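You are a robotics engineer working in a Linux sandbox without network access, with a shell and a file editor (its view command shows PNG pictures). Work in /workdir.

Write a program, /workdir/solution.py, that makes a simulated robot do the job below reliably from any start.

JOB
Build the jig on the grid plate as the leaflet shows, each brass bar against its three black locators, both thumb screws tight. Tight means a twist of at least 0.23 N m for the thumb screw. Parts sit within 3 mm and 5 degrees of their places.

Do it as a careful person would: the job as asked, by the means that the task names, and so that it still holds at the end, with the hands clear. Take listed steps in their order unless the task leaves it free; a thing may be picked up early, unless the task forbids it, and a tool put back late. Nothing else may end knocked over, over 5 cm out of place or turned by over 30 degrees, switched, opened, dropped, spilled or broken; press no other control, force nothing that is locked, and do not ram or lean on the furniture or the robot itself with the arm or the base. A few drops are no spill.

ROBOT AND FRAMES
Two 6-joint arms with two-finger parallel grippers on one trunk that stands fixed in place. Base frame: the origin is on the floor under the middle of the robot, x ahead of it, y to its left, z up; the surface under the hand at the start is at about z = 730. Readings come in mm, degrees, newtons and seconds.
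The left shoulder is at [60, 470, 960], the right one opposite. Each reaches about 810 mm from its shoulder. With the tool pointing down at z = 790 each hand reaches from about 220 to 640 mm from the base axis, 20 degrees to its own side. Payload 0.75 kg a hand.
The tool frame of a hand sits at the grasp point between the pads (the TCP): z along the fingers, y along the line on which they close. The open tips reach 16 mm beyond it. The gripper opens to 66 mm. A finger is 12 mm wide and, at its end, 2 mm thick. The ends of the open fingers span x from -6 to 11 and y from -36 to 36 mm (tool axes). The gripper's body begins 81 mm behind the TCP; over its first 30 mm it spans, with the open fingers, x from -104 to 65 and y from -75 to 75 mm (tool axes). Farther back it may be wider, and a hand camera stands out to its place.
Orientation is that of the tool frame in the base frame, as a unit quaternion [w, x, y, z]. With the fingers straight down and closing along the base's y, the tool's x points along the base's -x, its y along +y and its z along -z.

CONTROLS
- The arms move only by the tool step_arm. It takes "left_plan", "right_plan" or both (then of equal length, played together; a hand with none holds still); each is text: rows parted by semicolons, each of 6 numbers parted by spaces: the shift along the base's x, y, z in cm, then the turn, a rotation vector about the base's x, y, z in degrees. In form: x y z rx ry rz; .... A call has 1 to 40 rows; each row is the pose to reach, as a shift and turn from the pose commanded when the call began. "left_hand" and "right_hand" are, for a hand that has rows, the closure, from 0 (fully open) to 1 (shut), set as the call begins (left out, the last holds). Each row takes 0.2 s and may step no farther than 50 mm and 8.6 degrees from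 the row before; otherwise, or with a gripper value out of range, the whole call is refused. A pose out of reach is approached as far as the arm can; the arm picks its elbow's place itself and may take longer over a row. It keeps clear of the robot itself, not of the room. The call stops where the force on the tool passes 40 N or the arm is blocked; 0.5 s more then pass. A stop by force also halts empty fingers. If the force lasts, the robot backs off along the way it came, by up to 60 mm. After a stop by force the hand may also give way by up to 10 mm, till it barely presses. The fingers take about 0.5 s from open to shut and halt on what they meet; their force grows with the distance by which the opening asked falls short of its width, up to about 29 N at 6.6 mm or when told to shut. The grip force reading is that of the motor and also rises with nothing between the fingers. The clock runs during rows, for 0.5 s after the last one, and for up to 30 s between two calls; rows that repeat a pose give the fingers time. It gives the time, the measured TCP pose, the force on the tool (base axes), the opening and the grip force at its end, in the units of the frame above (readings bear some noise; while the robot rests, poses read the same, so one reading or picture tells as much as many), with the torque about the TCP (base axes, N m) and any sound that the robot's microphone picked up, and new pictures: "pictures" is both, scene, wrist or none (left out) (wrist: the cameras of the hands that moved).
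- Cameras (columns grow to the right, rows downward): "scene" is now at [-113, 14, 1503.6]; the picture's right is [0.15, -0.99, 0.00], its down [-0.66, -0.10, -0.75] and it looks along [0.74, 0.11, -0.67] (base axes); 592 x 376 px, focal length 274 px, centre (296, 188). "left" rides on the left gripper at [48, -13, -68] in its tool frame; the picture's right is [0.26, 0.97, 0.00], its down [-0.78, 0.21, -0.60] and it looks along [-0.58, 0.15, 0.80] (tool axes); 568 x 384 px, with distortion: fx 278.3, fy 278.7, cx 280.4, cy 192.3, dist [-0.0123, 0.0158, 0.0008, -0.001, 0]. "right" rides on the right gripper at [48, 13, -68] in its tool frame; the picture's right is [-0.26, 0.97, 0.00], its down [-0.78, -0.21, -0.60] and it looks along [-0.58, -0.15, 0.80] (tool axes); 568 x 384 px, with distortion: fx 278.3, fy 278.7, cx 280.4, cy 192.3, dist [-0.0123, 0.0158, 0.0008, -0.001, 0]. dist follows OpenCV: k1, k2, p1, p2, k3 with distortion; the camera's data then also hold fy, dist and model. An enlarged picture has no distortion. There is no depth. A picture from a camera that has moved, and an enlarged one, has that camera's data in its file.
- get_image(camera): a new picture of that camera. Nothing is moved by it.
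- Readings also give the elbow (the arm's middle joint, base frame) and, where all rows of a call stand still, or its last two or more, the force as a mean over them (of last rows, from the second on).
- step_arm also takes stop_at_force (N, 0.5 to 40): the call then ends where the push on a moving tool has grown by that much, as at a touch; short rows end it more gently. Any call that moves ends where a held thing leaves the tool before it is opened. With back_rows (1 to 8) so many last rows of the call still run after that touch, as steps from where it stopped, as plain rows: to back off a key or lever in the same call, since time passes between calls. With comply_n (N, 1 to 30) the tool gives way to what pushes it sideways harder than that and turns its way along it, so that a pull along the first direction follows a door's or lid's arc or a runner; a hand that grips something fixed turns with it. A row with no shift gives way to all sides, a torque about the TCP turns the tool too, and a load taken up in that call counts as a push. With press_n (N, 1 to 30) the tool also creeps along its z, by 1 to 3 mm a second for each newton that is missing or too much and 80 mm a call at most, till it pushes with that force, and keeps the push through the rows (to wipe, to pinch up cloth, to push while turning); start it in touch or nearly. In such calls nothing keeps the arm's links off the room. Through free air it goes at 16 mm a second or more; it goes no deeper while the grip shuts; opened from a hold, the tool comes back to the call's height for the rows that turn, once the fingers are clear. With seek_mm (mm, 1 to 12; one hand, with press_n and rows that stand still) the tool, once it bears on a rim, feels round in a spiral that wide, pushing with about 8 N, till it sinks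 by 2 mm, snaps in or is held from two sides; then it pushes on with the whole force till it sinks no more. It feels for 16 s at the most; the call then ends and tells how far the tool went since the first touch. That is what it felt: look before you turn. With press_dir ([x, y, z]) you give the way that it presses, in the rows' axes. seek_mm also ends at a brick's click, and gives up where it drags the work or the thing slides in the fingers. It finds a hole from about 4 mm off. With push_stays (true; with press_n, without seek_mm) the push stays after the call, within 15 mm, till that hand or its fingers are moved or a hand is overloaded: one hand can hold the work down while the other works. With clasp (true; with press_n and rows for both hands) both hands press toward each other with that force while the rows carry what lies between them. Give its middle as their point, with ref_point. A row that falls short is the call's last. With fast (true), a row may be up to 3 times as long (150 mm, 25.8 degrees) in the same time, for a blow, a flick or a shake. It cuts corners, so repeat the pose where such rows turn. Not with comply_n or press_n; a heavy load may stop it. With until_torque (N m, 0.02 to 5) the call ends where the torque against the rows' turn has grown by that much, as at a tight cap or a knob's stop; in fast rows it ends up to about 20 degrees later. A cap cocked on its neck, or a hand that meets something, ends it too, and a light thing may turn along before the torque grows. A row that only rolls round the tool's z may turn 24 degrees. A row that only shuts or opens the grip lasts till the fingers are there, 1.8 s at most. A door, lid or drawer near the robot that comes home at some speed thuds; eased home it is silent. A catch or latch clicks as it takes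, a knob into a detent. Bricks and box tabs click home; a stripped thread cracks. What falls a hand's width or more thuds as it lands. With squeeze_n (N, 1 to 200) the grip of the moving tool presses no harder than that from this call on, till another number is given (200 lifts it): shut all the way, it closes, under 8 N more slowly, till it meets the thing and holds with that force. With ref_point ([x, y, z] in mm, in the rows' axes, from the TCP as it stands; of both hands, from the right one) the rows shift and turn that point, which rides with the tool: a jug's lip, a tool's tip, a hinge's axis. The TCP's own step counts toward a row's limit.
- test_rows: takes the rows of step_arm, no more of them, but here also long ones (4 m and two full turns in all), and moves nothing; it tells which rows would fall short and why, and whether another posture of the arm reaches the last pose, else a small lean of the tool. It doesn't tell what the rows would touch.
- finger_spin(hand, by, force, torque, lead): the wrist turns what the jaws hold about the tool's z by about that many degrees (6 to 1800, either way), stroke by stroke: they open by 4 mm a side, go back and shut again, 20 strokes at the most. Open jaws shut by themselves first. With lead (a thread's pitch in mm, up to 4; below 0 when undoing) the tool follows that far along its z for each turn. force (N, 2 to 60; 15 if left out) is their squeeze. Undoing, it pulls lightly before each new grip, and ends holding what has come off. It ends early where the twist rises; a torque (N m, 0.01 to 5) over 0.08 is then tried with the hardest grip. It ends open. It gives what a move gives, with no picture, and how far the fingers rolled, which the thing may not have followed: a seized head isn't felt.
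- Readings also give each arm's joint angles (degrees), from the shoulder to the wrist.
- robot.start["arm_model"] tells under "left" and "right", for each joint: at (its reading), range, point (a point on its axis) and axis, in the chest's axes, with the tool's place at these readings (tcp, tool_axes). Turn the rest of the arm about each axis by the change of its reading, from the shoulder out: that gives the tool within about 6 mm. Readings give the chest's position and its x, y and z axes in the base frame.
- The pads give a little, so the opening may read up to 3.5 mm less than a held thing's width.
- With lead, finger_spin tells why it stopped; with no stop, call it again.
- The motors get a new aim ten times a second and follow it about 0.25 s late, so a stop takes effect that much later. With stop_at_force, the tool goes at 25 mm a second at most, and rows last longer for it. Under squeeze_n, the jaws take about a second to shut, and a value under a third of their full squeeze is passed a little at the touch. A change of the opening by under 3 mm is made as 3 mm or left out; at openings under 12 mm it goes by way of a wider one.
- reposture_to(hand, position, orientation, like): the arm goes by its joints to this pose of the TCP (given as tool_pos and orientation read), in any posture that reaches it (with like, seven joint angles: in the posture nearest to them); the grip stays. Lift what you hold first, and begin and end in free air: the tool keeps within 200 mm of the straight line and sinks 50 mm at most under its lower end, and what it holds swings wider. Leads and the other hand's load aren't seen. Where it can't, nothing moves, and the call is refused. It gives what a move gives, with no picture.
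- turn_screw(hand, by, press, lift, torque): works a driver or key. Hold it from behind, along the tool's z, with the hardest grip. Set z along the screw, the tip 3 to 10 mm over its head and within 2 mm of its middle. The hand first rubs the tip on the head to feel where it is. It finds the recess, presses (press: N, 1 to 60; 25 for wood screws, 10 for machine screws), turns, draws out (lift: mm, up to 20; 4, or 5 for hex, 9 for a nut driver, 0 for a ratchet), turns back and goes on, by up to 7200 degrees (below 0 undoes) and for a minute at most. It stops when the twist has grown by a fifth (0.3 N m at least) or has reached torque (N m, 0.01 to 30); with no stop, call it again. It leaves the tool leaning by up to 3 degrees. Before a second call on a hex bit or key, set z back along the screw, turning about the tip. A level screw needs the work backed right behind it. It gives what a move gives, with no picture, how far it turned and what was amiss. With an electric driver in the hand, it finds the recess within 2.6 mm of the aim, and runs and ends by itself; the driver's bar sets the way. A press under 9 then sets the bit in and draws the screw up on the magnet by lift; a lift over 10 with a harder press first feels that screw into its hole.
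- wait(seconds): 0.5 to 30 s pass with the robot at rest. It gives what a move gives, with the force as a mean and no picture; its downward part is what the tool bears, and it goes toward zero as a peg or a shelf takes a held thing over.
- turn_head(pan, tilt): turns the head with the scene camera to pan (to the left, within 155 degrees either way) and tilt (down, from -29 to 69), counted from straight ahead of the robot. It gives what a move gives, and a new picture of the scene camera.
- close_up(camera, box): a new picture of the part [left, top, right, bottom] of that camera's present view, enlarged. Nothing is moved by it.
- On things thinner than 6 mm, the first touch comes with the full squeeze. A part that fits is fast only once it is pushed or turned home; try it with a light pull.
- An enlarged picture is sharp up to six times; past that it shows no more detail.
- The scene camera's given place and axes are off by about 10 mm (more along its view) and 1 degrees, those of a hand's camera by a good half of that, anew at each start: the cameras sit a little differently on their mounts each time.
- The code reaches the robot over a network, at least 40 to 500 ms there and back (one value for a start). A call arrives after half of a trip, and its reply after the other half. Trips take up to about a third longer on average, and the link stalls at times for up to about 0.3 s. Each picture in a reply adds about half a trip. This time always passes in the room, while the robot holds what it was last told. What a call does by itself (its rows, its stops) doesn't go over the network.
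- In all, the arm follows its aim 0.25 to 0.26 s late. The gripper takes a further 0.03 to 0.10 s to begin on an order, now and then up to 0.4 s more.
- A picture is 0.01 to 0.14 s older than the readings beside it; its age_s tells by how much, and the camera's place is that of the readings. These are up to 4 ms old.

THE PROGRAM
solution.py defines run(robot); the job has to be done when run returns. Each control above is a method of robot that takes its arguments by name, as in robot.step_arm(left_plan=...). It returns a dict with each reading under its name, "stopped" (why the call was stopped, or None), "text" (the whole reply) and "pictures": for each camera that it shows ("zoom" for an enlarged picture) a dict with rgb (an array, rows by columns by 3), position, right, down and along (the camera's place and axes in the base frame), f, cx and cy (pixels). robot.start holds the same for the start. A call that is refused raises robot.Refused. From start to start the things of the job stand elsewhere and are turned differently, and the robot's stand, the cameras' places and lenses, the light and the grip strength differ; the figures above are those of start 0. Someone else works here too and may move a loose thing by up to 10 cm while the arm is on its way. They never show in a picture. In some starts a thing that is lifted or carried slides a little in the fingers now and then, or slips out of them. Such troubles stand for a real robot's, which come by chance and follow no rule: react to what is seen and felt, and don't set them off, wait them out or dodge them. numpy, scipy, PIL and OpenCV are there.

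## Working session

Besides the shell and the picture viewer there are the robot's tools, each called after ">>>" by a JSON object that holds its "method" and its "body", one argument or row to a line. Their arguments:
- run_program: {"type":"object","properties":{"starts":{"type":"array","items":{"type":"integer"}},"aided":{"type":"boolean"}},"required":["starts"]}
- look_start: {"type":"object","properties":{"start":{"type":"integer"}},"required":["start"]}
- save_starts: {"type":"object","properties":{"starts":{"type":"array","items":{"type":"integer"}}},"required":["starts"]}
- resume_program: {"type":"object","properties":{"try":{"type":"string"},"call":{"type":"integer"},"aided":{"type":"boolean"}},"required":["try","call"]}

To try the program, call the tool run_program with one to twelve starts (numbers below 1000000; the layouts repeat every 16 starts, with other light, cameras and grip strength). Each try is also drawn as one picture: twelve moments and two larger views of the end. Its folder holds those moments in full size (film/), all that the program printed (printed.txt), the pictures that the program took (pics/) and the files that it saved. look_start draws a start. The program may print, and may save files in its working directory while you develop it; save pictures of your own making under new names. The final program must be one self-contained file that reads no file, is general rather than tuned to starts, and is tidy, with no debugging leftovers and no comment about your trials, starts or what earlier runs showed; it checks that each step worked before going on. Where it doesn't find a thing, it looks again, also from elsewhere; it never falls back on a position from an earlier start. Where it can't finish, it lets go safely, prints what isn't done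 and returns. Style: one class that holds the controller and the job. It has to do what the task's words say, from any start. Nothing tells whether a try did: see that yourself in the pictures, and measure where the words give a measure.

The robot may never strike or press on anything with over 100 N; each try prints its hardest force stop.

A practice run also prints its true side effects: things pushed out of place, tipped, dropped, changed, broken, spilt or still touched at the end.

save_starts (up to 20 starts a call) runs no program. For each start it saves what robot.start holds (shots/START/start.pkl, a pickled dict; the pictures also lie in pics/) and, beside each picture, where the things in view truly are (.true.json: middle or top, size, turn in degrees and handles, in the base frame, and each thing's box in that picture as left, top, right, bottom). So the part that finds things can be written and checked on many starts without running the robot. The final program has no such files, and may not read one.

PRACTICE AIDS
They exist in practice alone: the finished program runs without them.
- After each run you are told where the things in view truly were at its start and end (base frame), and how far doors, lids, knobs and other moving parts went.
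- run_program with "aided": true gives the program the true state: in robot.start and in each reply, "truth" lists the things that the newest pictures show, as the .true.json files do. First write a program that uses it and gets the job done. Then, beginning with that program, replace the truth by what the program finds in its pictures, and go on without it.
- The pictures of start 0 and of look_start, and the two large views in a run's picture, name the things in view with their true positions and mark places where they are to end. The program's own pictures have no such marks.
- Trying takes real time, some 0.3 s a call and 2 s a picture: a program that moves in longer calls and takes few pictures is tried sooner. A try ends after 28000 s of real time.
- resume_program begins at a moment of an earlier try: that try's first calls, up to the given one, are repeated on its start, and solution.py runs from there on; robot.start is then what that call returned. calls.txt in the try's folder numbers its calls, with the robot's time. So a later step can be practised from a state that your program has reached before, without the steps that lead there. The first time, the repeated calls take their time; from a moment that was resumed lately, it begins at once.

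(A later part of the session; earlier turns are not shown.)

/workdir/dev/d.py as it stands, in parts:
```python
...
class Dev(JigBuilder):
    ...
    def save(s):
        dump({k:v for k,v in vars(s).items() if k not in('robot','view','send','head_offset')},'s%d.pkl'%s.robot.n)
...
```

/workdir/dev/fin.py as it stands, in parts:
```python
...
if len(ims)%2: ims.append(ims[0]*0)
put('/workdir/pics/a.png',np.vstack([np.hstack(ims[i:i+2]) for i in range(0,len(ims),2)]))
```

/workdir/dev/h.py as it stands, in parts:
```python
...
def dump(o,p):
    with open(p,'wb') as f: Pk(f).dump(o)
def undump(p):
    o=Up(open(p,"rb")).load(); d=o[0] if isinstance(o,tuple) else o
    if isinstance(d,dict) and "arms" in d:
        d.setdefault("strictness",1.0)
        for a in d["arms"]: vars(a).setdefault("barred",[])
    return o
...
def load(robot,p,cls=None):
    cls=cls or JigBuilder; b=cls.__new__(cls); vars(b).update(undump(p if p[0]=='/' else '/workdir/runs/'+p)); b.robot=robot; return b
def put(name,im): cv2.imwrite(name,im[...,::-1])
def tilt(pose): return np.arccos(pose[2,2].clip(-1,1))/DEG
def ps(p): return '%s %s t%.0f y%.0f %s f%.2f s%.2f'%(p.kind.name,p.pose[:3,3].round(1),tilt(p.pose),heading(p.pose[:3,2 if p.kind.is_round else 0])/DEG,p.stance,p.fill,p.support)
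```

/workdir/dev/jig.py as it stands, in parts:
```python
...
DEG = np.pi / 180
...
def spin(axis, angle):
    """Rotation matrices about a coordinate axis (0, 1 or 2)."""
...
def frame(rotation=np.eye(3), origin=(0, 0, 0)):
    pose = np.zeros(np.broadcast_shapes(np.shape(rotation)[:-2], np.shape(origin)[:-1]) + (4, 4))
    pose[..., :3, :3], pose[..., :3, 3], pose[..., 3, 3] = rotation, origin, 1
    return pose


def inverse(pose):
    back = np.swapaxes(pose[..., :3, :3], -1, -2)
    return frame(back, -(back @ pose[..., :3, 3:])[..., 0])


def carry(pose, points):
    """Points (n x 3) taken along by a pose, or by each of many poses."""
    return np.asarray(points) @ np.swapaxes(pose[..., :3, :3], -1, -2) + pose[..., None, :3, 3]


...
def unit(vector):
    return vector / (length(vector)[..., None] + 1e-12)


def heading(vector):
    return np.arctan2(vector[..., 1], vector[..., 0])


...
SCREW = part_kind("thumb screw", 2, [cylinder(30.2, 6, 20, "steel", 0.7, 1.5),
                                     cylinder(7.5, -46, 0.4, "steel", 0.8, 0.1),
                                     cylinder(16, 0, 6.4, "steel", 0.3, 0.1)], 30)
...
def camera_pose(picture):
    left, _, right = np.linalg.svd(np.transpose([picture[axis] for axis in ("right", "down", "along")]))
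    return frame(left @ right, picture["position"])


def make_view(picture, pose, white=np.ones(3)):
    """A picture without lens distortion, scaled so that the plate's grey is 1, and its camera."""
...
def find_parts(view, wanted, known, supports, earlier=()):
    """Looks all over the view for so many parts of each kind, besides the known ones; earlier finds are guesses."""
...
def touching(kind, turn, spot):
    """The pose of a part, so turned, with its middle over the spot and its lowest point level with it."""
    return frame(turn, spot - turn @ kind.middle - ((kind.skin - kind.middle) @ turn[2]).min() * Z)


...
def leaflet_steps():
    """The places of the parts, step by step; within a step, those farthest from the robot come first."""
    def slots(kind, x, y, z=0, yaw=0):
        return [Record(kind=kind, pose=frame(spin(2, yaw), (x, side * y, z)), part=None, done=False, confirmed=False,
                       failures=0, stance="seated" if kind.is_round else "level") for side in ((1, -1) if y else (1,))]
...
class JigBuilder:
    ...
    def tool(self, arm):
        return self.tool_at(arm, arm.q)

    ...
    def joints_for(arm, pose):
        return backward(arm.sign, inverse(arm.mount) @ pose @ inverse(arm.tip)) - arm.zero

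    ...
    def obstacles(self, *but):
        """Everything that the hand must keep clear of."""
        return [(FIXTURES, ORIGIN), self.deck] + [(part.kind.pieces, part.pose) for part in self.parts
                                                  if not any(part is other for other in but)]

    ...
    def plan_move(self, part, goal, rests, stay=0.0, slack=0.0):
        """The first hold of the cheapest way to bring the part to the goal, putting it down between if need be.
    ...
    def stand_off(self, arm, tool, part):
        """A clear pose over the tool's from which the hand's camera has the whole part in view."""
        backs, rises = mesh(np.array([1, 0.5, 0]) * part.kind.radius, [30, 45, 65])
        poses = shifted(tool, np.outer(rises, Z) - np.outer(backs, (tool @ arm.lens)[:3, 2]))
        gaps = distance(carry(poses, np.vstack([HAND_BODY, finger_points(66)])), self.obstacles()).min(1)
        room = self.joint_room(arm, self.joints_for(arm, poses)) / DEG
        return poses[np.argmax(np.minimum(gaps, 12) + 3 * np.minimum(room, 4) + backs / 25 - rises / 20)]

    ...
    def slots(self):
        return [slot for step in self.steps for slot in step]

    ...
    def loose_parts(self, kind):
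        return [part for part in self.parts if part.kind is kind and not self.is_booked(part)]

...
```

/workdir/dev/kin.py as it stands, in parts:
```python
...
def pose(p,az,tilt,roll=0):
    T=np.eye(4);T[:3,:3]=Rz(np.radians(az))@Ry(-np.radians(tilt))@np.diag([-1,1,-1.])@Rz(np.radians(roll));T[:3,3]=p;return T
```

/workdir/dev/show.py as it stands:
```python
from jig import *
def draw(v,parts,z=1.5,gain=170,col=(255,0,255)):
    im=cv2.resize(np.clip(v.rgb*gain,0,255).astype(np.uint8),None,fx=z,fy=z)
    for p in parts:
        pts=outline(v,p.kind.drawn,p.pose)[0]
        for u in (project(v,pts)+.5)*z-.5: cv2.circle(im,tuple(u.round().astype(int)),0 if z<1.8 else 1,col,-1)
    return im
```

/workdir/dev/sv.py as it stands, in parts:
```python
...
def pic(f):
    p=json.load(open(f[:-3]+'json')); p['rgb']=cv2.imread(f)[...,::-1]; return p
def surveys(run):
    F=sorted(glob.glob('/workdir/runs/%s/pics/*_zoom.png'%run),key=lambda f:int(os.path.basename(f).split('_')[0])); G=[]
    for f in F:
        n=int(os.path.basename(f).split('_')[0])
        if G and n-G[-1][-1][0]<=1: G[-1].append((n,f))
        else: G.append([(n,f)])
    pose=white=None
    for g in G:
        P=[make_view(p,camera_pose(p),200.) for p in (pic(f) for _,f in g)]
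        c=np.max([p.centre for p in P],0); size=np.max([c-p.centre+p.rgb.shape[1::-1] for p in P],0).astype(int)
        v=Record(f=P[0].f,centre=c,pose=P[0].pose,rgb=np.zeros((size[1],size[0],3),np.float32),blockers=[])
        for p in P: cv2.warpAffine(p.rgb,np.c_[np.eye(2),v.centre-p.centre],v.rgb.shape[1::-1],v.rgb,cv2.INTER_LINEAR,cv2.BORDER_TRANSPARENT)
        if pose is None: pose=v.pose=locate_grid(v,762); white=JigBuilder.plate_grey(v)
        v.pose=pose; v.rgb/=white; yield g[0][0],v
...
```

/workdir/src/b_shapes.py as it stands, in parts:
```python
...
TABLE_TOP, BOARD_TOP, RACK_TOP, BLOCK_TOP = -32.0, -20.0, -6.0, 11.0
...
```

```bash
cd /workdir; sed -n 80,140p dev/d.py; for r in runs/04[123]_*; do echo $r $(stat -c %y $r/solution.py | cut -c12-19) $(stat -c %y $r/printed.txt | cut -c12-19) $(ls -tr $r/pics | head -1 | xargs -I{} stat -c %y $r/pics/{} | cut -c12-19) $(tail -1 $r/calls.txt); cat $r/printed.txt | sort | uniq -c | sed 's/^/      /'; done; ls runs/03[45]*/s*.pkl | tail -40
```

```text
        t=time.process_time(); views=[]; old=[Record(**vars(p)) for p in s.parts]; orig=s.scene_view
        s.scene_view=lambda r:(views.append(orig(r)),views[-1])[1]
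        s.keep('survey',None,None)
        try: super().survey()
        finally: del s.scene_view
        log(s.tag(),'survey %.1fs'%(time.process_time()-t),len(s.parts))
        for p in s.parts:
            if all(sl.part is not p for sl in s.slots()) and not any(o.kind is p.kind and lies_at(o,p.pose,2,.1) for o in old): log('     ',ps(p))
        jpg('k%04d_survey'%s.robot.n,draw(views[-1],s.parts,1)); v=views[-1]
        dump(Record(rgb=v.rgb.astype(np.float16),f=v.f,centre=v.centre,pose=v.pose),'v%04d.pkl'%s.robot.n)
    def fill(s,slot):
        s.save(); log(s.tag(),'FILL',slot.kind.name,v3(slot.pose[:3,3]))
        try: return super().fill(slot)
        except Failed as e: log(s.tag(),'FAILED',e); raise
        except Enough: raise
        except Exception as e: log(s.tag(),'FAILED CRASH',traceback.format_exc()); raise
    def seek(s,kind,near,bearing):
        log('  ',s.tag(),'seek',kind.name,v3(near)); return super().seek(kind,near,bearing)
    def keep(s,what,arm,part):
        dump(({k:v for k,v in vars(s).items() if k not in('robot','view','scene','get_ready','save','scene_view','send','head_offset')},arm,part),'k%04d_%s.pkl'%(s.robot.n,what))
    def save(s):
        dump({k:v for k,v in vars(s).items() if k not in('robot','view','send','head_offset')},'s%d.pkl'%s.robot.n)
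def resume(robot,run,n,cls=Dev,f=None):
    b=load(Counter(robot,n),'%s/%s'%(run,f or 's%d.pkl'%n),cls)
    if not hasattr(b,'steps'): b.steps=leaflet_steps()
    return b
def kept(p):
    d,arm,part=undump('/workdir/runs/'+p); b=JigBuilder.__new__(JigBuilder); vars(b).update(d); return b,arm,part
def full(robot):
    b=Dev(Counter(robot))
    try: b.do_job()
    except Enough: print('ENOUGH')
    finally: fin(b)
def fin(b):
    b.save(); log(b.tag(),'END'); ROWS.flush(); print(b.tag(),'filled',sum(s.done for s in b.slots()),'failures',sum(s.failures for s in b.slots()))
def go_on(robot,run,n):
    b=resume(robot,run,n); b.get_ready=lambda:None; b.save=lambda:dump({k:v for k,v in vars(b).items() if k not in('robot','view','get_ready','save','keep','survey')},'s%d.pkl'%b.robot.n)
    try: b.do_job()
    except Enough: print('ENOUGH')
    finally: fin(b)
class Chaos(Dev):
    """practice only: lets parts go on purpose while carrying, to exercise the recovery"""
    limit=2500; most=45; armed=False
    def hover_over(s,arm,goal,look=True):
        k=arm.held.kind; n=s.drops.get(k.name,0)
        p=.2 if k.is_round and k is not SCREW else .75*(n<3)
        s.armed=look and s.rng.random()<p
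        if s.armed: s.drops[k.name]=n+1
        try: return super().hover_over(arm,goal,look)
        finally: s.armed=False
    def send(s,arm,aims,opening=None,**k):
        if s.armed and arm.held and len(aims)>6:
            s.armed=False; i=int(s.rng.integers(1,len(aims)-3)); aims=list(aims)
            super().send(arm,aims[:i]); log('  ',s.tag(),'DROP',arm.held.kind.name,v3(s.held_pose(arm)[:3,3]))
            super().send(arm,aims[i:i+3],arm.opening+7)
            return super().send(arm,aims[i+3:],0,**k)
        return super().send(arm,aims,opening,**k)
    def tighten(s,slot): s.park()
    def fill(s,slot):
        if slot.failures>7: raise Enough()
        return super().fill(slot)
runs/041_start2000 20:38:51 20:38:52 00:00:00 561 1591.3 s close_up
runs/041_start2007 20:38:51 21:07:24 00:00:00 559 1392.1 s close_up
            1 the brass bar is not where it was
            1 the fingers did not get round the heel post
            1 the strap is a little off its place
runs/041_start2009 20:38:50 21:22:25 00:00:00 623 1898.8 s close_up
            1 the left arm was stopped in row 4 (left hand): the held thing left the tool; the commanded pose is now the measured one
            1 the left arm was stopped in row 6 (left hand): the held thing left the tool; the commanded pose is now the measured one
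            1 the locator can't be put down as it is held
            2 the locator is not where it was
            1 the strap is a little off its place
runs/041_start2015 20:38:51 20:51:22 00:00:00 817 1873.0 s close_up
            1 the pad did not find its hole
runs/042_start2003 21:54:06 22:28:35 00:00:00 547 1444.4 s close_up
            2 the fingers did not get round the locator
            1 the left arm was stopped in row 6 (left hand): the held thing left the tool; the commanded pose is now the measured one
            1 the strap is a little off its place
runs/042_start2010 21:54:06 21:54:07 00:00:00 535 1595.3 s close_up
runs/042_start2012 21:54:06 21:54:06 00:00:00 477 1252.8 s close_up
runs/042_start2013 21:54:06 22:26:25 00:00:00 536 1412.5 s close_up
            1 the strap is a little off its place
            1 the strap is not where it was
runs/043_start2005 22:59:29 00:00:18 00:00:00 706 1995.8 s close_up
            1 not done: thumb screw at (0, -90) on the plate
            1 stopped: gave up on a thumb screw
           12 the thumb screw is not where it was
runs/043_start2006 22:59:29 23:28:40 00:00:00 568 1472.0 s close_up
            1 the brass bar is a little off its place
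runs/043_start2014 22:59:28 23:31:39 00:00:00 590 1471.6 s close_up
            1 the left arm was stopped in row 5 (left hand): the held thing left the tool; the commanded pose is now the measured one
            1 the strap is a little off its place
runs/043_start2023 22:59:29 23:35:54 00:00:00 575 1694.1 s close_up
            4 the strap is not where it was
runs/035_start1015/s225.pkl
runs/035_start1015/s235.pkl
runs/035_start1015/s241.pkl
runs/035_start1015/s247.pkl
runs/035_start1015/s300.pkl
runs/035_start1015/s326.pkl
runs/035_start1015/s35.pkl
runs/035_start1015/s363.pkl
runs/035_start1015/s53.pkl
runs/035_start1015/s75.pkl
runs/035_start1015/s91.pkl
runs/035_start1018/s101.pkl
runs/035_start1018/s184.pkl
runs/035_start1018/s207.pkl
runs/035_start1018/s241.pkl
runs/035_start1018/s303.pkl
runs/035_start1018/s328.pkl
runs/035_start1018/s34.pkl
runs/035_start1018/s367.pkl
runs/035_start1018/s390.pkl
runs/035_start1018/s497.pkl
runs/035_start1018/s50.pkl
runs/035_start1018/s71.pkl
runs/035_start1018/s84.pkl
runs/035_start1039/s115.pkl
runs/035_start1039/s137.pkl
runs/035_start1039/s158.pkl
runs/035_start1039/s184.pkl
runs/035_start1039/s217.pkl
runs/035_start1039/s267.pkl
runs/035_start1039/s294.pkl
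runs/035_start1039/s327.pkl
runs/035_start1039/s34.pkl
runs/035_start1039/s368.pkl
runs/035_start1039/s395.pkl
runs/035_start1039/s502.pkl
runs/035_start1039/s51.pkl
runs/035_start1039/s525.pkl
runs/035_start1039/s544.pkl
runs/035_start1039/s87.pkl
```

```bash
cd /workdir/dev; cat > t90.py <<'EOF'
from sv import *
run='043_start2005'
n,v=next(surveys(run))
f=sorted(glob.glob('/workdir/runs/%s/pics/*_zoom.png'%run))[0]
to_world=v.pose@inverse(camera_pose(pic(f)))
print(to_world)
b=load(None,'035_start1018/s497.pkl')
print([(s.kind.name,s.pose[:3,3],bool(s.part)) for s in b.slots() if not s.done],[ps(p) for p in b.loose_parts(SCREW)])
for a in b.arms:
    a.mount=to_world@frame(origin=a.shoulder); a.zero=np.zeros(6); a.tip=np.eye(4); a.barred=[]; a.q=b.PARK.copy()
b.deck=(b.deck[0],to_world)
P=pic('/workdir/runs/%s/pics/748_left.png'%run)
view=make_view(P,to_world@camera_pose(P),np.median(P['rgb'].reshape(-1,3),0).mean()*0+b.arms[0].white); view.blockers=b.obstacles(*b.loose_parts(SCREW))
b.parts=[s.part for s in b.slots() if s.part]
found=find_parts(view,[(SCREW,1)],b.parts,b.obstacles())
print([ps(p) for p in found])
save(b,'/tmp/b2005.pkl'); dump(found,'/tmp/f2005.pkl')
put('/workdir/pics/a.png',draw(view,found))
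EOF
python t90.py; grep -n -i "screw" ../runs/043_start2005/*.txt | head -3
```

```text
[[   1.      0.     -0.01 -497.53]
 [  -0.      1.     -0.01    8.84]
 [   0.01    0.01    1.   -774.22]
 [   0.      0.      0.      1.  ]]
[] ['thumb screw [   1.2 -371.    25.2] t2 y14 seated f0.85 s0.86']
['thumb screw [-135.2  348.7  -16.8] t90 y-169 askew f0.77 s0.48']
../runs/043_start2005/printed.txt:1:the thumb screw is not where it was
../runs/043_start2005/printed.txt:2:the thumb screw is not where it was
../runs/043_start2005/printed.txt:3:the thumb screw is not where it was
```

View /workdir/pics/a.png

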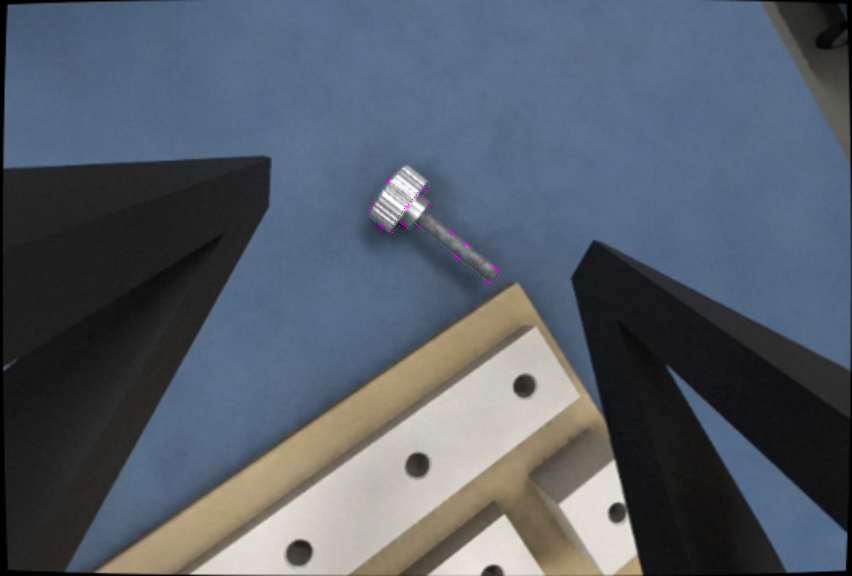

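```bash
cd /workdir/dev; cat > t91.py <<'EOF'
from h import *
b=load(None,'/tmp/b2005.pkl'); part=undump('/tmp/f2005.pkl')[0]
S=[s for s in b.slots() if s.kind is SCREW]
for s in S: print(s.pose[:3,3],bool(s.part))
slot=S[1]; b.parts=[p for p in b.parts if p is not slot.part]+[part]; slot.part=None
part.pose=touching(SCREW,spin(2,-169*DEG)@spin(1,77*DEG),np.r_[carry(part.pose,[SCREW.middle])[0][:2],TABLE_TOP]); print(ps(part))
def show(plan):
    arm=plan.arm; so=b.stand_off(arm,plan.tool,part); cam=so@arm.lens; ray=unit(carry(part.pose,[SCREW.middle])[0]-cam[:3,3])
    print(arm.name,'cost %.1f tilt %.0f az %.0f'%(plan.cost,180-tilt(plan.tool),heading(plan.tool[:3,2])/DEG),'direct' if plan.goal is slot else plan.goal.pose[:3,3],'cam',cam[:3,3],'ray down %.0f'%(np.arcsin(-ray[2])/DEG),'to axis %.0f'%(np.arccos(abs(ray@part.pose[:3,2]))/DEG), (b.joints_for(arm,plan.tool)/DEG).round(), (b.joints_for(arm,so)/DEG).round())
rests={}
for i in range(5):
    t=time.process_time()
    for slack in (0,1.5,3.5):
        plan=b.plan_move(part,slot,rests,0,slack)
        if plan: break
    print(slack,'%.1fs'%(time.process_time()-t),end=' '); show(plan)
    plan.arm.barred.append(b.joints_for(plan.arm,plan.tool))
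EOF
python t91.py; cat ../src/b_shapes.py | sed -n 1,200p
```

```text
[ 0. 90. 40.] True

# ---------------------------------------------------------------- shapes

def solid(points, colour, rough=None, skin=None):
    """A convex piece: its corners, bounding planes, points spread over its surface and a ball round it."""
    points = np.array(points, float)
    planes = np.unique(ConvexHull(points if rough is None else rough).equations.round(4) + 0.0, axis=0)
    middle = (points.min(0) + points.max(0)) / 2
    return Record(points=points, planes=planes, colour=colour, skin=skin, middle=middle,
                  radius=length(points - middle).max(), hides=True)


def rings(profile, count):
    angle = np.arange(count) * 2 * np.pi / count
    return np.vstack([np.c_[r * np.cos(angle), r * np.sin(angle), np.full(count, z)] for z, r in profile])


def spread(low, high, pitch):
    return np.linspace(low, high, 2 + int(abs(high - low) / pitch))


def cylinder(diameter, low, high, colour, foot=0.3, top=1.2):
    r = diameter / 2
    skin = np.vstack([rings([(z, r) for z in spread(low, high, 6)], 14), rings([(low, r / 2), (high, r / 2)], 5)])
    return solid(rings([(low, r - foot), (low + foot, r), (high - top, r), (high, r - top)], 48), colour,
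                 rings([(low, r), (high, r)], 18), skin)


def sphere(diameter, height, colour):
    def points(count):
        angle = np.linspace(0.15, np.pi - 0.15, count // 2)
        return rings(np.c_[height + np.cos(angle) * diameter / 2, np.sin(angle) * diameter / 2], count)
    return solid(points(32), colour, points(12), points(10))


def shell(x, y, z, pitch):
    """Points on the faces of a box."""
    points = np.transpose(mesh(*(spread(*span, pitch) for span in (x, y, z))))
    return points[((points == points.min(0)) | (points == points.max(0))).any(1)]


def box(x, y, z, colour, pitch=None):
    return solid(np.transpose(mesh(x, y, z)), colour, skin=pitch and shell(x, y, z, pitch))


def peg(diameter, height, colour, *extra):
    return [cylinder(diameter, 0, height, colour), cylinder(9.8, -PIN, 0.4, "steel", 1.0, 0.1), *extra]


def part_kind(name, count, pieces, width, is_round=True):
    """A kind of part. The jaws take its first piece, of that width; the ends of that piece are drawn too."""
    body, skin = pieces[0], np.vstack([piece.skin for piece in pieces])
    low, high = body.skin[:, 2].min(), body.skin[:, 2].max()
    ends = [body.points[abs(body.points[:, 2] - end) < 1.6] for end in (low, high)]
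    ends = [Record(points=end, colour=body.colour, hides=False) for end in ends]
    volumes = [ConvexHull(piece.points).volume for piece in pieces]
    return Record(name=name, count=count, pieces=pieces, drawn=pieces + ends, width=width, is_round=is_round,
                  skin=skin, low=low, high=high, foot=skin[:, 2].min(), middle=body.middle, colour=body.colour,
                  radius=length(skin - body.middle).max(), hover=max(40, 25 - skin[:, 2].min()),
                  balance=np.average([piece.middle for piece in pieces], 0, volumes))


PIN = 12.0
STRAP_CORNERS = [(x * end, y, z) for end in (-1, 1) for y in (-12, 12) for x, z in ((40, 0), (40, 7.5), (30, 12))]
BAR = part_kind("brass bar", 2, [box((-50, 50), (-16, 16), (0, 16), "brass", 7)], 32, False)
STRAP = part_kind("strap", 2, [solid(STRAP_CORNERS, "orange", skin=shell((-40, 40), (-12, 12), (0, 12), 7))],
                  24, False)
STRAP.drawn += [Record(points=rings([(z, 4.5)], 32), colour="hole", hides=False) for z in (0, 12)]
PAD = part_kind("pad", 4, peg(22, 12, "blue"), 22)
POST = part_kind("heel post", 2, peg(20, 28, "green"), 20)
RED_PIN = part_kind("red pin", 1, peg(18, 40, "red"), 18)
BALL = part_kind("datum ball", 1, peg(20, 14, "brass", cylinder(7.5, 13.6, 22, "steel", 0.1, 0.1),
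                                      sphere(16, 28, "steel")), 20)
LOCATOR = part_kind("locator", 6, peg(28, 26, "black"), 28)
SCREW = part_kind("thumb screw", 2, [cylinder(30.2, 6, 20, "steel", 0.7, 1.5),
                                     cylinder(7.5, -46, 0.4, "steel", 0.8, 0.1),
                                     cylinder(16, 0, 6.4, "steel", 0.3, 0.1)], 30)
SCREW.drawn += [Record(points=rings([(SCREW.high, 13.6)], 48), colour="steel", hides=False)]
KINDS = [BAR, STRAP, PAD, POST, RED_PIN, BALL, LOCATOR, SCREW]

TABLE_TOP, BOARD_TOP, RACK_TOP, BLOCK_TOP = -32.0, -20.0, -6.0, 11.0
FIXTURES = [box((-400, 420), (-700, 700), (-90, TABLE_TOP), "table"),
            box((-99, 221), (-400, 400), (-60, BOARD_TOP), "wood"),
            box((-85, 85), (-145, 145), (-60, 0), "grey"),
            box((228, 330), (-230, 230), (-60, 300), "leaflet")]
for _side in (-1, 1):
    FIXTURES += [box((-81, -41), (170 * _side, 390 * _side), (-60, RACK_TOP), "white"),
                 box((-19, 21), (170 * _side, 330 * _side), (-60, RACK_TOP), "white"),
                 box((-19, 21), (350 * _side, 390 * _side), (-60, BLOCK_TOP), "white"),
                 box((-93, -66), (126 * _side, 153 * _side), (-60, -12), "black"),
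                 box((66, 93), (126 * _side, 153 * _side), (-60, -12), "black")]
STRIPE = box((-87, -72), (-112, 112), (-16, 1), "red")
PLATE_HOLES = np.transpose(mesh(np.arange(-2, 3) * 30.0, np.arange(-4, 5) * 30.0, [0]))
RACK_HOLES = np.array([(x, y * side, RACK_TOP) for side in (-1, 1) for x, count in ((-61, 4), (1, 3))
                       for y in 190 + 60 * np.arange(count)])
BLOCK_HOLES = np.array([(1, 370 * side, BLOCK_TOP) for side in (-1, 1)])
HOLES = np.vstack([PLATE_HOLES, RACK_HOLES])
RINGED_HOLES = {"blue": np.transpose(mesh([-30, 30], [-60, 60], [0])), "brass": np.transpose(mesh([0], [-90, 90], [0]))}
SCREW_SEATS = np.vstack([BLOCK_HOLES + 15 * Z, HOLES + 32 * Z, RINGED_HOLES["brass"] + 42 * Z])
BORES = HOLES - 0.6 * Z  # where the holes look dark, below their chamfers
ORIGIN = np.eye(4)

# Sections of a finger: z in the tool frame, its span along x, and along y from the jaw's place outward.
FINGER = [(16, (-1.7, 8.2), (0.1, 1.6)), (-12, (-11.6, 13.8), (2.9, 14.1)), (-30, (-18, 18), (4.7, 22)),
          (-81, (-32, 30), (4.7, 40))]
KNUCKLE = [(-27, (8, 24), (2, 30)), (-48, (8, 31), (2, 32))]


def finger_pieces(opening, sections=FINGER):
    return [solid([(x, side * (opening / 2 + y), z) for z, xs, ys in pair for x in xs for y in ys], "finger")
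            for pair in zip(sections, sections[1:]) for side in (-1, 1)]


HAND_BODY = np.vstack([shell((-22, 22), (-75, 75), (-105, -81), 16), shell((-32, 32), (-40, 40), (-200, -81), 24),
                       shell((-104, -40), (-24, 24), (-145, -101), 16),
                       carry(frame(spin(1, -36 * DEG), (54, 0, -77)), shell((-12, 12), (-28, 28), (-13, 11), 10))])


def finger_points(opening):
    """Points on the faces of both fingers."""
    points = []
    for sections, pitch in ((FINGER[:2], 5), (FINGER[1:], 12), (KNUCKLE, 12)):
        table = np.array([(z, *xs, *ys) for z, xs, ys in sections])[::-1]
        for z in spread(table[0, 0], table[-1, 0], pitch):
            x0, x1, y0, y1 = (np.interp(z, table[:, 0], column) for column in table.T[1:])
            points.append(np.transpose(mesh([x0, (x0 + x1) / 2, x1], [y0 + opening / 2, y1 + opening / 2], [z])))
    return np.vstack([np.vstack(points), np.vstack(points) * [1, -1, 1]])


def distance(points, bodies, far=30.0):
    """From each point to the nearest of the bodies (pieces and pose), at most far; below 0 inside."""
    flat = points.reshape(-1, 3)
    nearest, low, high = np.full(len(flat), far), flat.min(0) - far, flat.max(0) + far
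    for pieces, pose in bodies:
        for piece in pieces:
            corners = carry(pose, piece.points)
            first, last = corners.min(0), corners.max(0)
            if (first < high).all() and (last > low).all():
                near = np.flatnonzero(flat[:, 2] < last[2] + far)
                for axis in (0, 1):
                    along = flat[near, axis]
                    near = near[(along > first[axis] - far) & (along < last[axis] + far)]
                planes = piece.planes @ inverse(pose)
                gaps = (planes[:, :3] @ flat[near].T + planes[:, 3:]).max(0)
                nearest[near] = np.minimum(nearest[near], gaps)
    return nearest.reshape(points.shape[:-1])


def cast(eye, ways, pieces, pose, grow=0.0):
    """How far rays from the eye go till they meet a piece, which one (-1 for none) and its normal there."""
    start, ways = (eye - pose[:3, 3]) @ pose[:3, :3], ways @ pose[:3, :3]
    depth, which, normals = np.full(len(ways), np.inf), np.full(len(ways), -1), np.zeros(ways.shape)
    for index, piece in enumerate(pieces):
        toward = piece.middle - start
        near = np.flatnonzero(toward @ toward - (ways @ toward) ** 2 < (piece.radius + 2 * grow + 0.1) ** 2)
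        rate = piece.planes[:, :3] @ ways[near].T + 1e-12
        reach = (grow - piece.planes[:, :3] @ start - piece.planes[:, 3])[:, None] / rate
        entries = np.where(rate < 0, reach, 0)
        enter, leave = entries.max(0), np.where(rate > 0, reach, np.inf).min(0)
        hit = (enter < leave) & (enter < depth[near])
        depth[near[hit]], which[near[hit]] = enter[hit], index
        normals[near[hit]] = piece.planes[entries[:, hit].argmax(0), :3]
    return depth, which, normals @ pose[:3, :3].T


def hidden(eye, points, bodies, grow=0.0):
    """Which points the bodies, grown by some millimetres, hide from the eye."""
    covered, ways, span = np.zeros(len(points), bool), unit(points - eye), length(points - eye)
    for pieces, pose in bodies:
        covered |= cast(eye, ways, pieces, pose, grow)[0] < span - 0.7 - 2 * grow
    return covered
Traceback (most recent call last):
  File "/workdir/dev/t91.py", line 5, in <module>
    slot=S[1]; b.parts=[p for p in b.parts if p is not slot.part]+[part]; slot.part=None
         ~^^^
IndexError: list index out of range
```

```bash
cd /workdir/dev; cat > t91.py <<'EOF'
from h import *
def setup(which):
    b=load(None,'/tmp/b2005.pkl'); b.steps=leaflet_steps(); S=[s for s in b.slots() if s.kind is SCREW]; slot=S[which]; b.parts=[]
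    for s in b.slots():
        if s is not slot: s.part=Record(kind=s.kind,pose=s.pose,stance=s.stance,support=1,fill=1); b.parts.append(s.part)
    return b,slot
def show(b,part,slot,plan):
    arm=plan.arm; so=b.stand_off(arm,plan.tool,part); cam=so@arm.lens; ray=unit(carry(part.pose,[part.kind.middle])[0]-cam[:3,3])
    print(arm.name,'cost %.1f tilt %.0f az %.0f'%(plan.cost,180-tilt(plan.tool),heading(plan.tool[:3,2])/DEG),'direct' if plan.goal is slot else plan.goal.pose[:3,3],'cam',cam[:3,3],'ray down %.0f'%(np.arcsin(-ray[2])/DEG),'to axis %.0f'%(np.arccos(abs(ray@part.pose[:3,2]))/DEG), (b.joints_for(arm,plan.tool)/DEG).round(), (b.joints_for(arm,so)/DEG).round())
if __name__=='__main__':
    b,slot=setup(1); part=undump('/tmp/f2005.pkl')[0]; b.parts.append(part)
    part.pose=touching(SCREW,spin(2,-169*DEG)@spin(1,77*DEG),np.r_[carry(part.pose,[SCREW.middle])[0][:2],TABLE_TOP]); print(ps(part))
    rests={}
    for i in range(6):
        t=time.process_time()
        for slack in (0,1.5,3.5):
            plan=b.plan_move(part,slot,rests,0,slack)
            if plan: break
        print(slack,'%.1fs'%(time.process_time()-t),end=' '); show(b,part,slot,plan)
        plan.arm.barred.append(b.joints_for(plan.arm,plan.tool))
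EOF
python t91.py
```

```text
thumb screw [-135.6  348.7  -18. ] t77 y-169 askew f0.77 s0.48
0 0.7s left cost 1.6 tilt 33 az 24 direct cam [-143.5   332.81  173.95] ray down 86 to axis 78 [ 42.  22. 141. -85.  30. -51.] [ 42.   3. 139. -56.  36. -86.]
0 0.6s left cost 7.8 tilt 41 az 44 direct cam [-137.84  279.74  162.01] ray down 69 to axis 77 [ 49.  28. 132. -66.  45. -76.] [ 50.  14. 129. -52.  55. -96.]
0 9.7s left cost 4.0 tilt 23 az -169 [-185.     12.67  -18.  ] cam [-170.82  328.5   171.85] ray down 81 to axis 69 [ 16.  32. 110.  13.  59.  19.] [ 18.  20. 110.  12.  72.  23.]
0 0.6s left cost 4.0 tilt 3 az -169 [-185.     12.67  -18.  ] cam [-221.98  318.55  153.4 ] ray down 65 to axis 52 [ 22.  23. 125.   4.  36.  30.] [ 26.   7. 127.   3.  49.  35.]
0 0.7s left cost 4.5 tilt 34 az 174 [-185.     12.67  -18.  ] cam [ -6.77 369.74  82.19] ray down 34 to axis 47 [  19.   39.  100.    8.   75. -154.] [  15.   39.   87.    6.   89. -155.]
0 0.6s left cost 4.5 tilt 12 az 64 [-185.     12.67  -18.  ] cam [-77.58 345.62 158.44] ray down 68 to axis 81 [  31.   22.  128.  -21.   34. -123.] [  28.   12.  121.  -15.   49. -134.]
```

```bash
cd /workdir; cat dev/mont.py; ls runs/043_start2023/pics/*.png | xargs -n1 basename | sed 's/.png//' | awk -F_ '{printf "%s%s ", $1, substr($2,1,1)}' | fold -w 200
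```

```text
import sys,glob,cv2,numpy as np
# mont.py dir pattern cols scale [first] [count] [flip]
d,pat,cols,sc=sys.argv[1],sys.argv[2],int(sys.argv[3]),float(sys.argv[4])
F=sorted(glob.glob(f'/workdir/runs/{d}/{pat}'))
if len(sys.argv)>5: F=F[int(sys.argv[5]):][:int(sys.argv[6])]
ims=[]
for f in F:
    im=cv2.imread(f)
    if 'left' in f or 'right' in f: im=im[::-1,::-1]
    im=cv2.resize(im,(int(568*sc),int(384*sc)),interpolation=cv2.INTER_AREA); cv2.putText(im,f.split('/')[-1][:-4],(3,14),0,.45,(0,255,255),1); ims.append(im)
while len(ims)%cols: ims.append(ims[0]*0)
cv2.imwrite('/workdir/pics/a.png',np.vstack([np.hstack(ims[i:i+cols]) for i in range(0,len(ims),cols)]))
000l 000r 000s 004s 005z 006z 007z 008z 009z 010z 011l 013l 014l 016l 017l 019l 020l 022l 023l 026r 028r 029r 031r 032r 034r 035r 037r 038r 041z 043z 044z 045z 046z 047z 048l 054l 055l 070l 073r 080r 
081r 093r 096l 103l 104l 109l 116l 118r 124r 125r 137r 139z 140z 141z 142z 143z 144z 145l 151l 152l 161l 164r 169r 170r 181r 184l 189l 190l 201l 204r 210r 211r 219r 221l 227l 228l 239l 241r 245r 246r 
255r 257z 258z 259z 260z 261z 262z 263r 270r 271r 279r 290r 292l 297l 298l 306l 307l 313l 314l 323l 326r 330r 331r 338r 341z 342z 343z 344z 345z 346z 347l 353l 354l 365l 367r 374r 375r 386r 388z 389z 
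390z 391z 392z 393z 394l 398l 399l 405l 407r 408r 415r 419z 420z 421z 422z 423z 424z 425r 426r 428r 432z 433z 434z 435z 436z 437z 438r 439r 440r 442r 446z 447z 448z 449z 450z 451z 452r 453r 454r 459z 
460z 461z 462z 463z 464z 465r 466r 470r 471r 478r 481z 482z 483z 484z 485z 486z 487l 495l 496l 499l 504l 508l 512l 515l 517l 519l 521l 523l 525l 528l 530l 532l 534l 537l 539r 546r 547r 555r 556r 560r 
561r 568r 576r 581r 586r 588r 590r 592r 594r 596r 598r 600r 603r 605r 607r 609r 611r 613r 615r 617r 619r 622r 624r 626r 628r 630z 631z 632z 633z 634z 635z 
```

```bash
cd /workdir; python - <<'EOF'
import cv2,numpy as np
N='407 408 415 425 426 428 438 439 440 442 452 453 454 465 466 470'.split()
ims=[]
for n in N:
    im=cv2.imread('runs/043_start2023/pics/%s_right.png'%n)[::-1,::-1]; im=cv2.resize(im,(426,288),interpolation=cv2.INTER_AREA); cv2.putText(im,n,(3,14),0,.5,(0,255,255),1); ims.append(im)
cv2.imwrite('pics/a.png',np.vstack([np.hstack(ims[i:i+4]) for i in range(0,16,4)]))
EOF
```

```text
(no output)
```

View /workdir/pics/a.png

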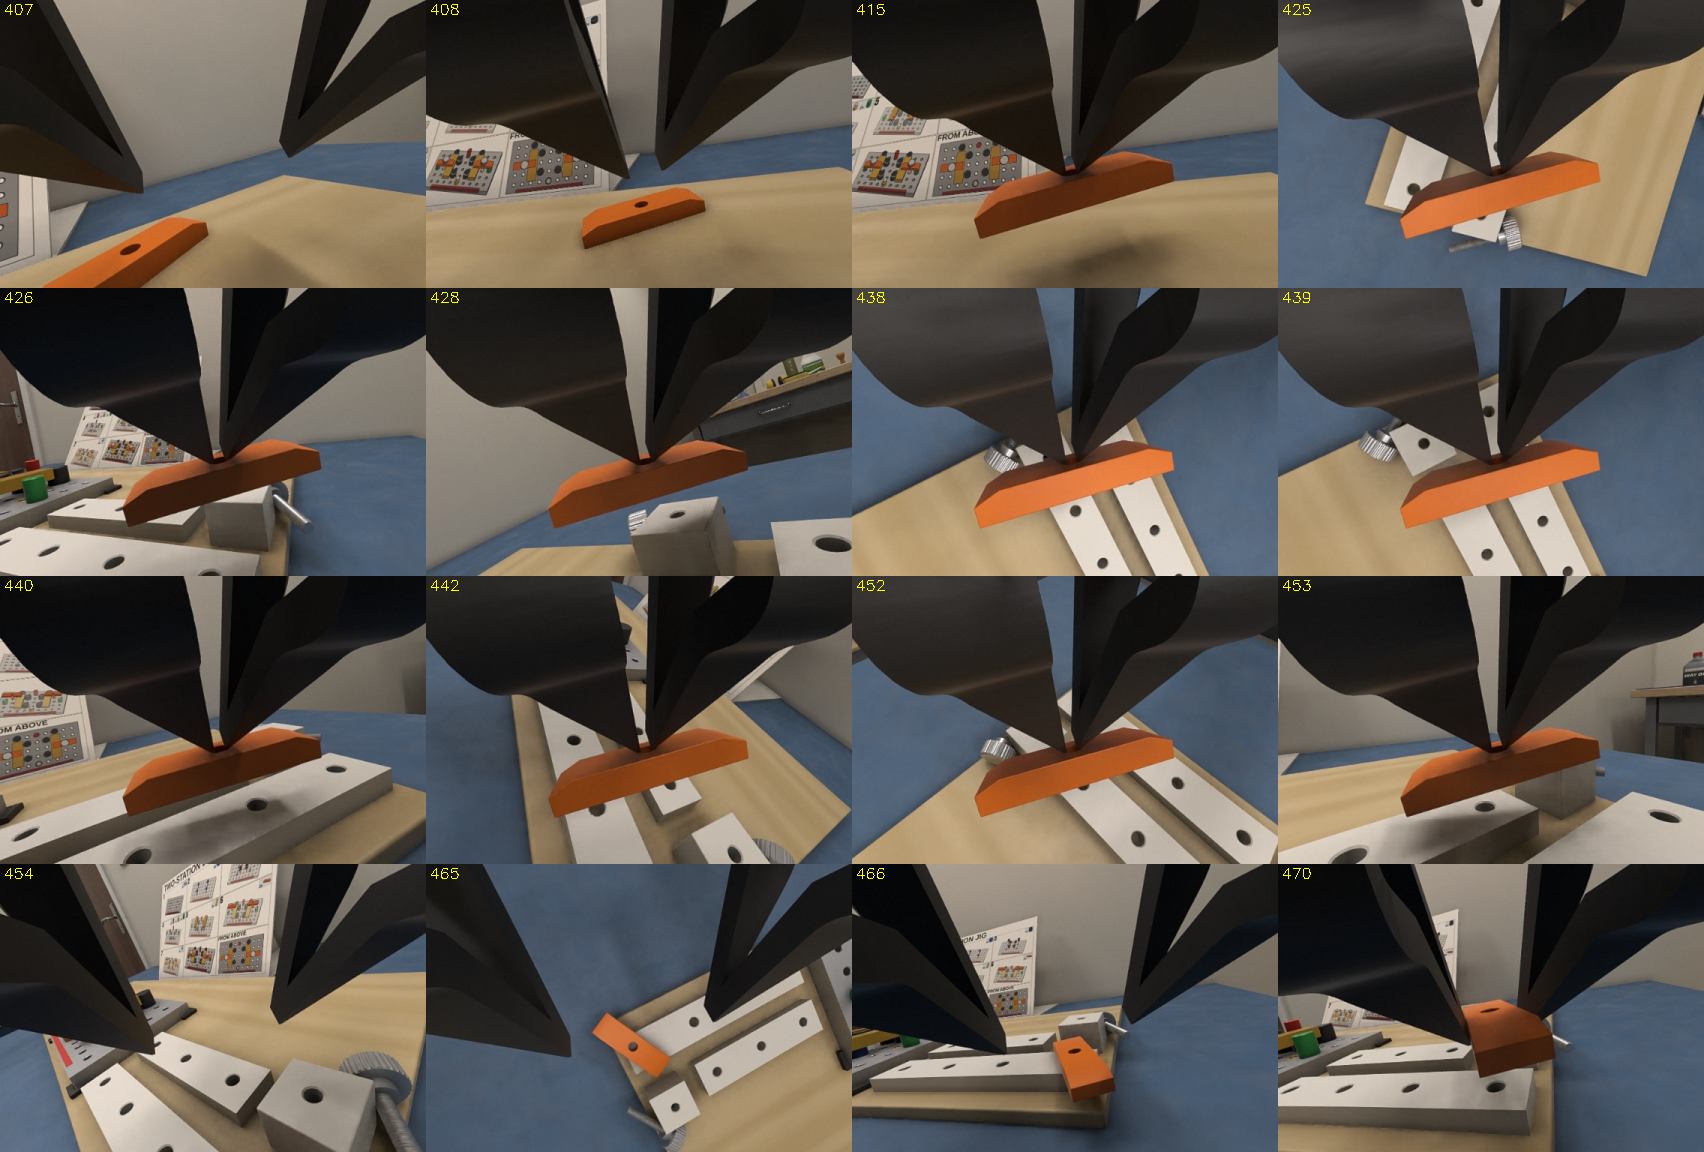

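```bash
cd /workdir; grep -l " drag " runs/*/log.txt; for f in $(grep -l " drag " runs/*/log.txt); do echo == $f; grep -B3 -A6 " drag " $f | grep -v "plan None\|turn None" | head -50; done; sed -n 395,425p runs/043_start2023/calls.txt | tr '\n' ';'; cat runs/043_start2023/pics/408_right.json runs/043_start2023/pics/415_right.json runs/043_start2023/pics/453_right.json runs/043_start2023/pics/454_right.json
```

```text
runs/037_start1015/log.txt
runs/039_start1015/log.txt
runs/040_start1015/log.txt
== runs/037_start1015/log.txt
   drag right c3.0 tilt50
   c242 t481 look strap [ 178.9 -226.4  -20.1] t0 y117 level f0.91 s0.83 d (-1.1 -0.4 -0.1) 0.9s
   drag right c2.7 tilt50
c248 t496 FAILED the fingers did not get round the strap
      plate moved (0.0 0.0 0.0) -0.00deg
      missing False brass bar [ -3.7 -59.9  12. ] t0 y0 level f0.78 s0.81
c256 t502 survey 9.4s 20
c256 t502 FILL strap (0.0 -90.0 28.0)
--
   drag right c3.0 tilt50
   c257 t522 look strap [ 178.9 -226.3  -20. ] t0 y117 level f0.92 s0.85 d (-1.2 -0.3 -0.1) 0.9s
   drag right c2.7 tilt50
c265 t540 FAILED the fingers did not get round the strap
      plate moved (-0.0 0.0 0.0) 0.00deg
      missing False brass bar [ -3.7 -59.9  12. ] t0 y0 level f0.78 s0.81
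c273 t546 survey 9.9s 20
c273 t546 FILL strap (0.0 -90.0 28.0)
   c273 t546 seek strap (195.4 278.1 -13.9)
== runs/039_start1015/log.txt
   drag right c3.0 tilt50
   c236 t471 look strap [ 178.8 -226.4  -20. ] t0 y117 level f0.91 s0.81 d (-1.2 -0.4 -0.1) 0.9s
   drag right c2.6 tilt50
      c237 t480 glide miss (1.8 -0.2 -0.1) (-0.0 0.1 -0.1) F (-18.4 -5.7 4.6) part 
      c239 t483 glide miss (1.1 0.3 5.1) (0.1 -0.6 -0.2) F (-14.0 -6.7 6.7) part 
      c240 t486 glide miss (0.1 0.1 -2.4) (-0.1 0.1 0.0) F (14.4 6.0 -7.9) part 
      c242 t490 glide miss (-1.1 1.4 -0.6) (0.1 -0.0 0.3) F (13.0 6.6 -6.0) part 
   c242 t490 look strap [ 179.3 -226.3  -20.2] t1 y117 askew f0.92 s0.85 d (37.7 14.7 -0.2) 1.7s
--
   drag right c2.8 tilt50
   c243 t499 look strap [ 179.  -226.3  -20. ] t0 y117 level f0.92 s0.83 d (-0.3 0.0 0.2) 0.8s
   drag right c2.7 tilt50
      c244 t507 glide miss (0.8 -1.2 0.3) (-0.2 0.1 -0.2) F (-17.8 -5.9 3.4) part 
      c245 t509 glide miss (1.7 0.8 5.2) (0.3 -0.5 0.1) F (-12.9 -6.3 6.6) part 
      c246 t512 glide miss (-1.8 1.7 -3.2) (0.4 0.5 -0.0) F (15.1 6.0 -7.2) part 
      c248 t516 glide miss (-1.4 -0.5 -2.6) (-0.3 0.2 0.1) F (8.7 3.3 -5.3) part 
   c248 t516 look strap [ 179.1 -226.   -19.9] t0 y-63 askew f0.89 s0.86 d (37.3 15.0 0.1) 0.8s
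--
   drag right c2.7 tilt50
   c249 t524 look strap [ 178.8 -226.2  -20.1] t0 y117 level f0.92 s0.84 d (-0.3 -0.2 -0.1) 0.8s
   drag right c2.7 tilt50
      c250 t533 glide miss (0.9 -0.2 0.7) (-0.1 0.3 0.1) F (-17.2 -5.2 4.1) part 
      c251 t534 glide miss (1.7 0.1 5.1) (0.4 -0.5 -0.1) F (-14.6 -6.9 7.0) part 
      c252 t538 glide miss (-2.1 0.8 -3.9) (0.2 0.3 -0.1) F (14.5 7.2 -7.6) part 
      c254 t542 glide miss (-0.5 -1.1 -0.6) (-0.7 -0.2 0.2) F (13.9 5.5 -6.6) part 
   c254 t542 look strap [ 176.6 -217.1  -20.7] t1 y-64 askew f0.66 s0.66 d (35.0 23.8 -0.6) 0.9s
--
   drag right c3.5 tilt50
   c255 t550 look strap [ 179.2 -226.2  -20. ] t0 y117 level f0.92 s0.85 d (2.6 -9.1 0.7) 0.9s
   drag right c2.8 tilt50
      c256 t560 glide miss (0.4 -1.5 -0.2) (0.3 -0.0 -0.3) F (-16.8 -6.5 4.5) part 
      c257 t561 glide miss (2.4 2.5 5.2) (-0.2 -0.7 0.4) F (-11.9 -4.1 5.6) part 
      c258 t565 glide miss (-2.1 -0.1 -3.4) (0.2 0.8 -0.1) F (15.0 7.1 -7.8) part 
      c260 t568 glide miss (-1.9 0.1 -4.2) (-0.4 0.4 0.3) F (11.5 3.0 -6.3) part 
   c260 t568 look strap [ 180.  -225.9  -19.9] t1 y116 askew f0.91 s0.87 d (38.0 14.9 0.1) 1.9s
--
   drag right c3.1 tilt50
   c261 t578 look strap [ 178.9 -226.3  -20.1] t0 y117 level f0.91 s0.83 d (-1.0 -0.4 -0.2) 0.9s
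   drag right c2.7 tilt50
      c262 t587 glide miss (0.4 -1.2 -0.1) (-0.1 0.2 -0.2) F (-17.1 -5.4 4.3) part 
      c263 t589 glide miss (2.5 1.8 5.2) (0.3 -0.4 0.2) F (-14.7 -6.6 6.8) part 
      c264 t593 glide miss (-2.2 0.9 -2.5) (0.3 0.5 0.2) F (15.8 4.8 -7.3) part 
      c266 t596 glide miss (-1.2 -0.4 -1.8) (-0.1 -0.1 -0.3) F (15.1 5.2 -6.7) part 
   c266 t596 look strap [ 175.9 -216.9  -20.7] t1 y-64 askew f0.69 s0.60 d (34.2 24.1 -0.6) 0.8s
--
   drag right c3.4 tilt50
   c267 t604 look strap [ 179.3 -225.9  -20.2] t0 y-63 askew f0.91 s0.86 d (3.3 -9.0 0.5) 0.8s
   drag right c2.8 tilt50
      c268 t613 glide miss (-0.5 -0.2 -0.2) (0.1 0.1 -0.4) F (-17.2 -7.4 4.0) part 
      c269 t615 glide miss (2.3 -0.9 5.4) (0.1 -0.5 -0.1) F (-14.6 -4.5 6.7) part 
== runs/040_start1015/log.txt
   drag right c4.2 tilt50
   c236 t471 look strap [ 178.8 -226.3  -20. ] t0 y117 level f0.91 s0.83 d (-1.2 -0.3 -0.1) 0.8s
   drag right c3.8 tilt50
      c237 t479 glide miss (1.7 -0.8 0.2) (0.1 0.0 -0.1) F (-18.5 -5.6 4.6) part 
      c239 t482 glide miss (1.0 0.3 5.0) (-0.1 -0.5 0.2) F (-14.6 -5.0 6.9) part 
      c240 t484 glide miss (3.8 1.9 11.0) (0.4 -1.4 0.2) F (-14.2 -3.6 8.5) part 
      c241 t487 glide miss (4.6 2.9 11.9) (1.0 -1.4 -0.1) F (14.3 4.6 -2.9) part 
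      c243 t491 glide miss (-0.7 -0.3 -3.3) (-0.4 0.1 0.1) F (13.0 3.1 -5.4) part 
   c243 t491 look strap [ 151.  -260.9  -19.9] t0 y119 level f0.83 s0.84 d (9.4 -19.9 0.2) 0.9s
395 1117.2 s close_up;396 1117.7 s close_up;397 1118.1 s close_up;398 1118.6 s close_up;399 1119.1 s close_up;400 1129.0 s step_arm;401 1136.1 s step_arm;402 1143.5 s step_arm;403 1146.3 s step_arm;404 1148.3 s step_arm;405 1151.6 s step_arm;406 1151.9 s close_up;407 1152.3 s close_up;408 1152.8 s close_up;409 1153.2 s close_up;410 1153.7 s close_up;411 1154.2 s close_up;412 1162.8 s step_arm;413 1170.1 s step_arm;414 1174.1 s step_arm;415 1176.3 s step_arm;416 1178.4 s step_arm;417 1180.6 s step_arm;418 1186.7 s step_arm;419 1189.0 s step_arm;420 1190.4 s step_arm;421 1191.8 s step_arm;422 1193.2 s step_arm;423 1195.1 s step_arm;424 1196.7 s step_arm;425 1199.5 s step_arm;{"position": [598.9, -251.0, 821.8], "right": [-0.1236, 0.9649, 0.2318], "down": [0.173, -0.209, 0.9625], "along": [0.9772, 0.1591, -0.141], "f": 278.3, "cx": 280.4, "cy": 192.3, "fy": 278.7, "dist": [-0.0123, 0.0158, 0.0008, -0.001, 0], "model": "radial", "age_s": 0.014}{"position": [600.7, -250.7, 824.2], "right": [-0.1307, 0.9649, 0.228], "down": [0.1667, -0.2054, 0.9644], "along": [0.9773, 0.1641, -0.134], "f": 278.3, "cx": 280.4, "cy": 192.3, "fy": 278.7, "dist": [-0.0123, 0.0158, 0.0008, -0.001, 0], "model": "radial", "age_s": 0.038}{"position": [476.3, -217.4, 810.8], "right": [0.6337, 0.7704, 0.0695], "down": [0.028, -0.1127, 0.9932], "along": [0.773, -0.6275, -0.093], "f": 278.3, "cx": 280.4, "cy": 192.3, "fy": 278.7, "dist": [-0.0123, 0.0158, 0.0008, -0.001, 0], "model": "radial", "age_s": 0.026}{"position": [505.8, -381.5, 869.0], "right": [-0.628, 0.701, 0.3378], "down": [0.5009, 0.0319, 0.8649], "along": [0.5955,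 0.7123, -0.3712], "f": 278.3, "cx": 280.4, "cy": 192.3, "fy": 278.7, "dist": [-0.0123, 0.0158, 0.0008, -0.001, 0], "model": "radial", "age_s": 0.028}
```

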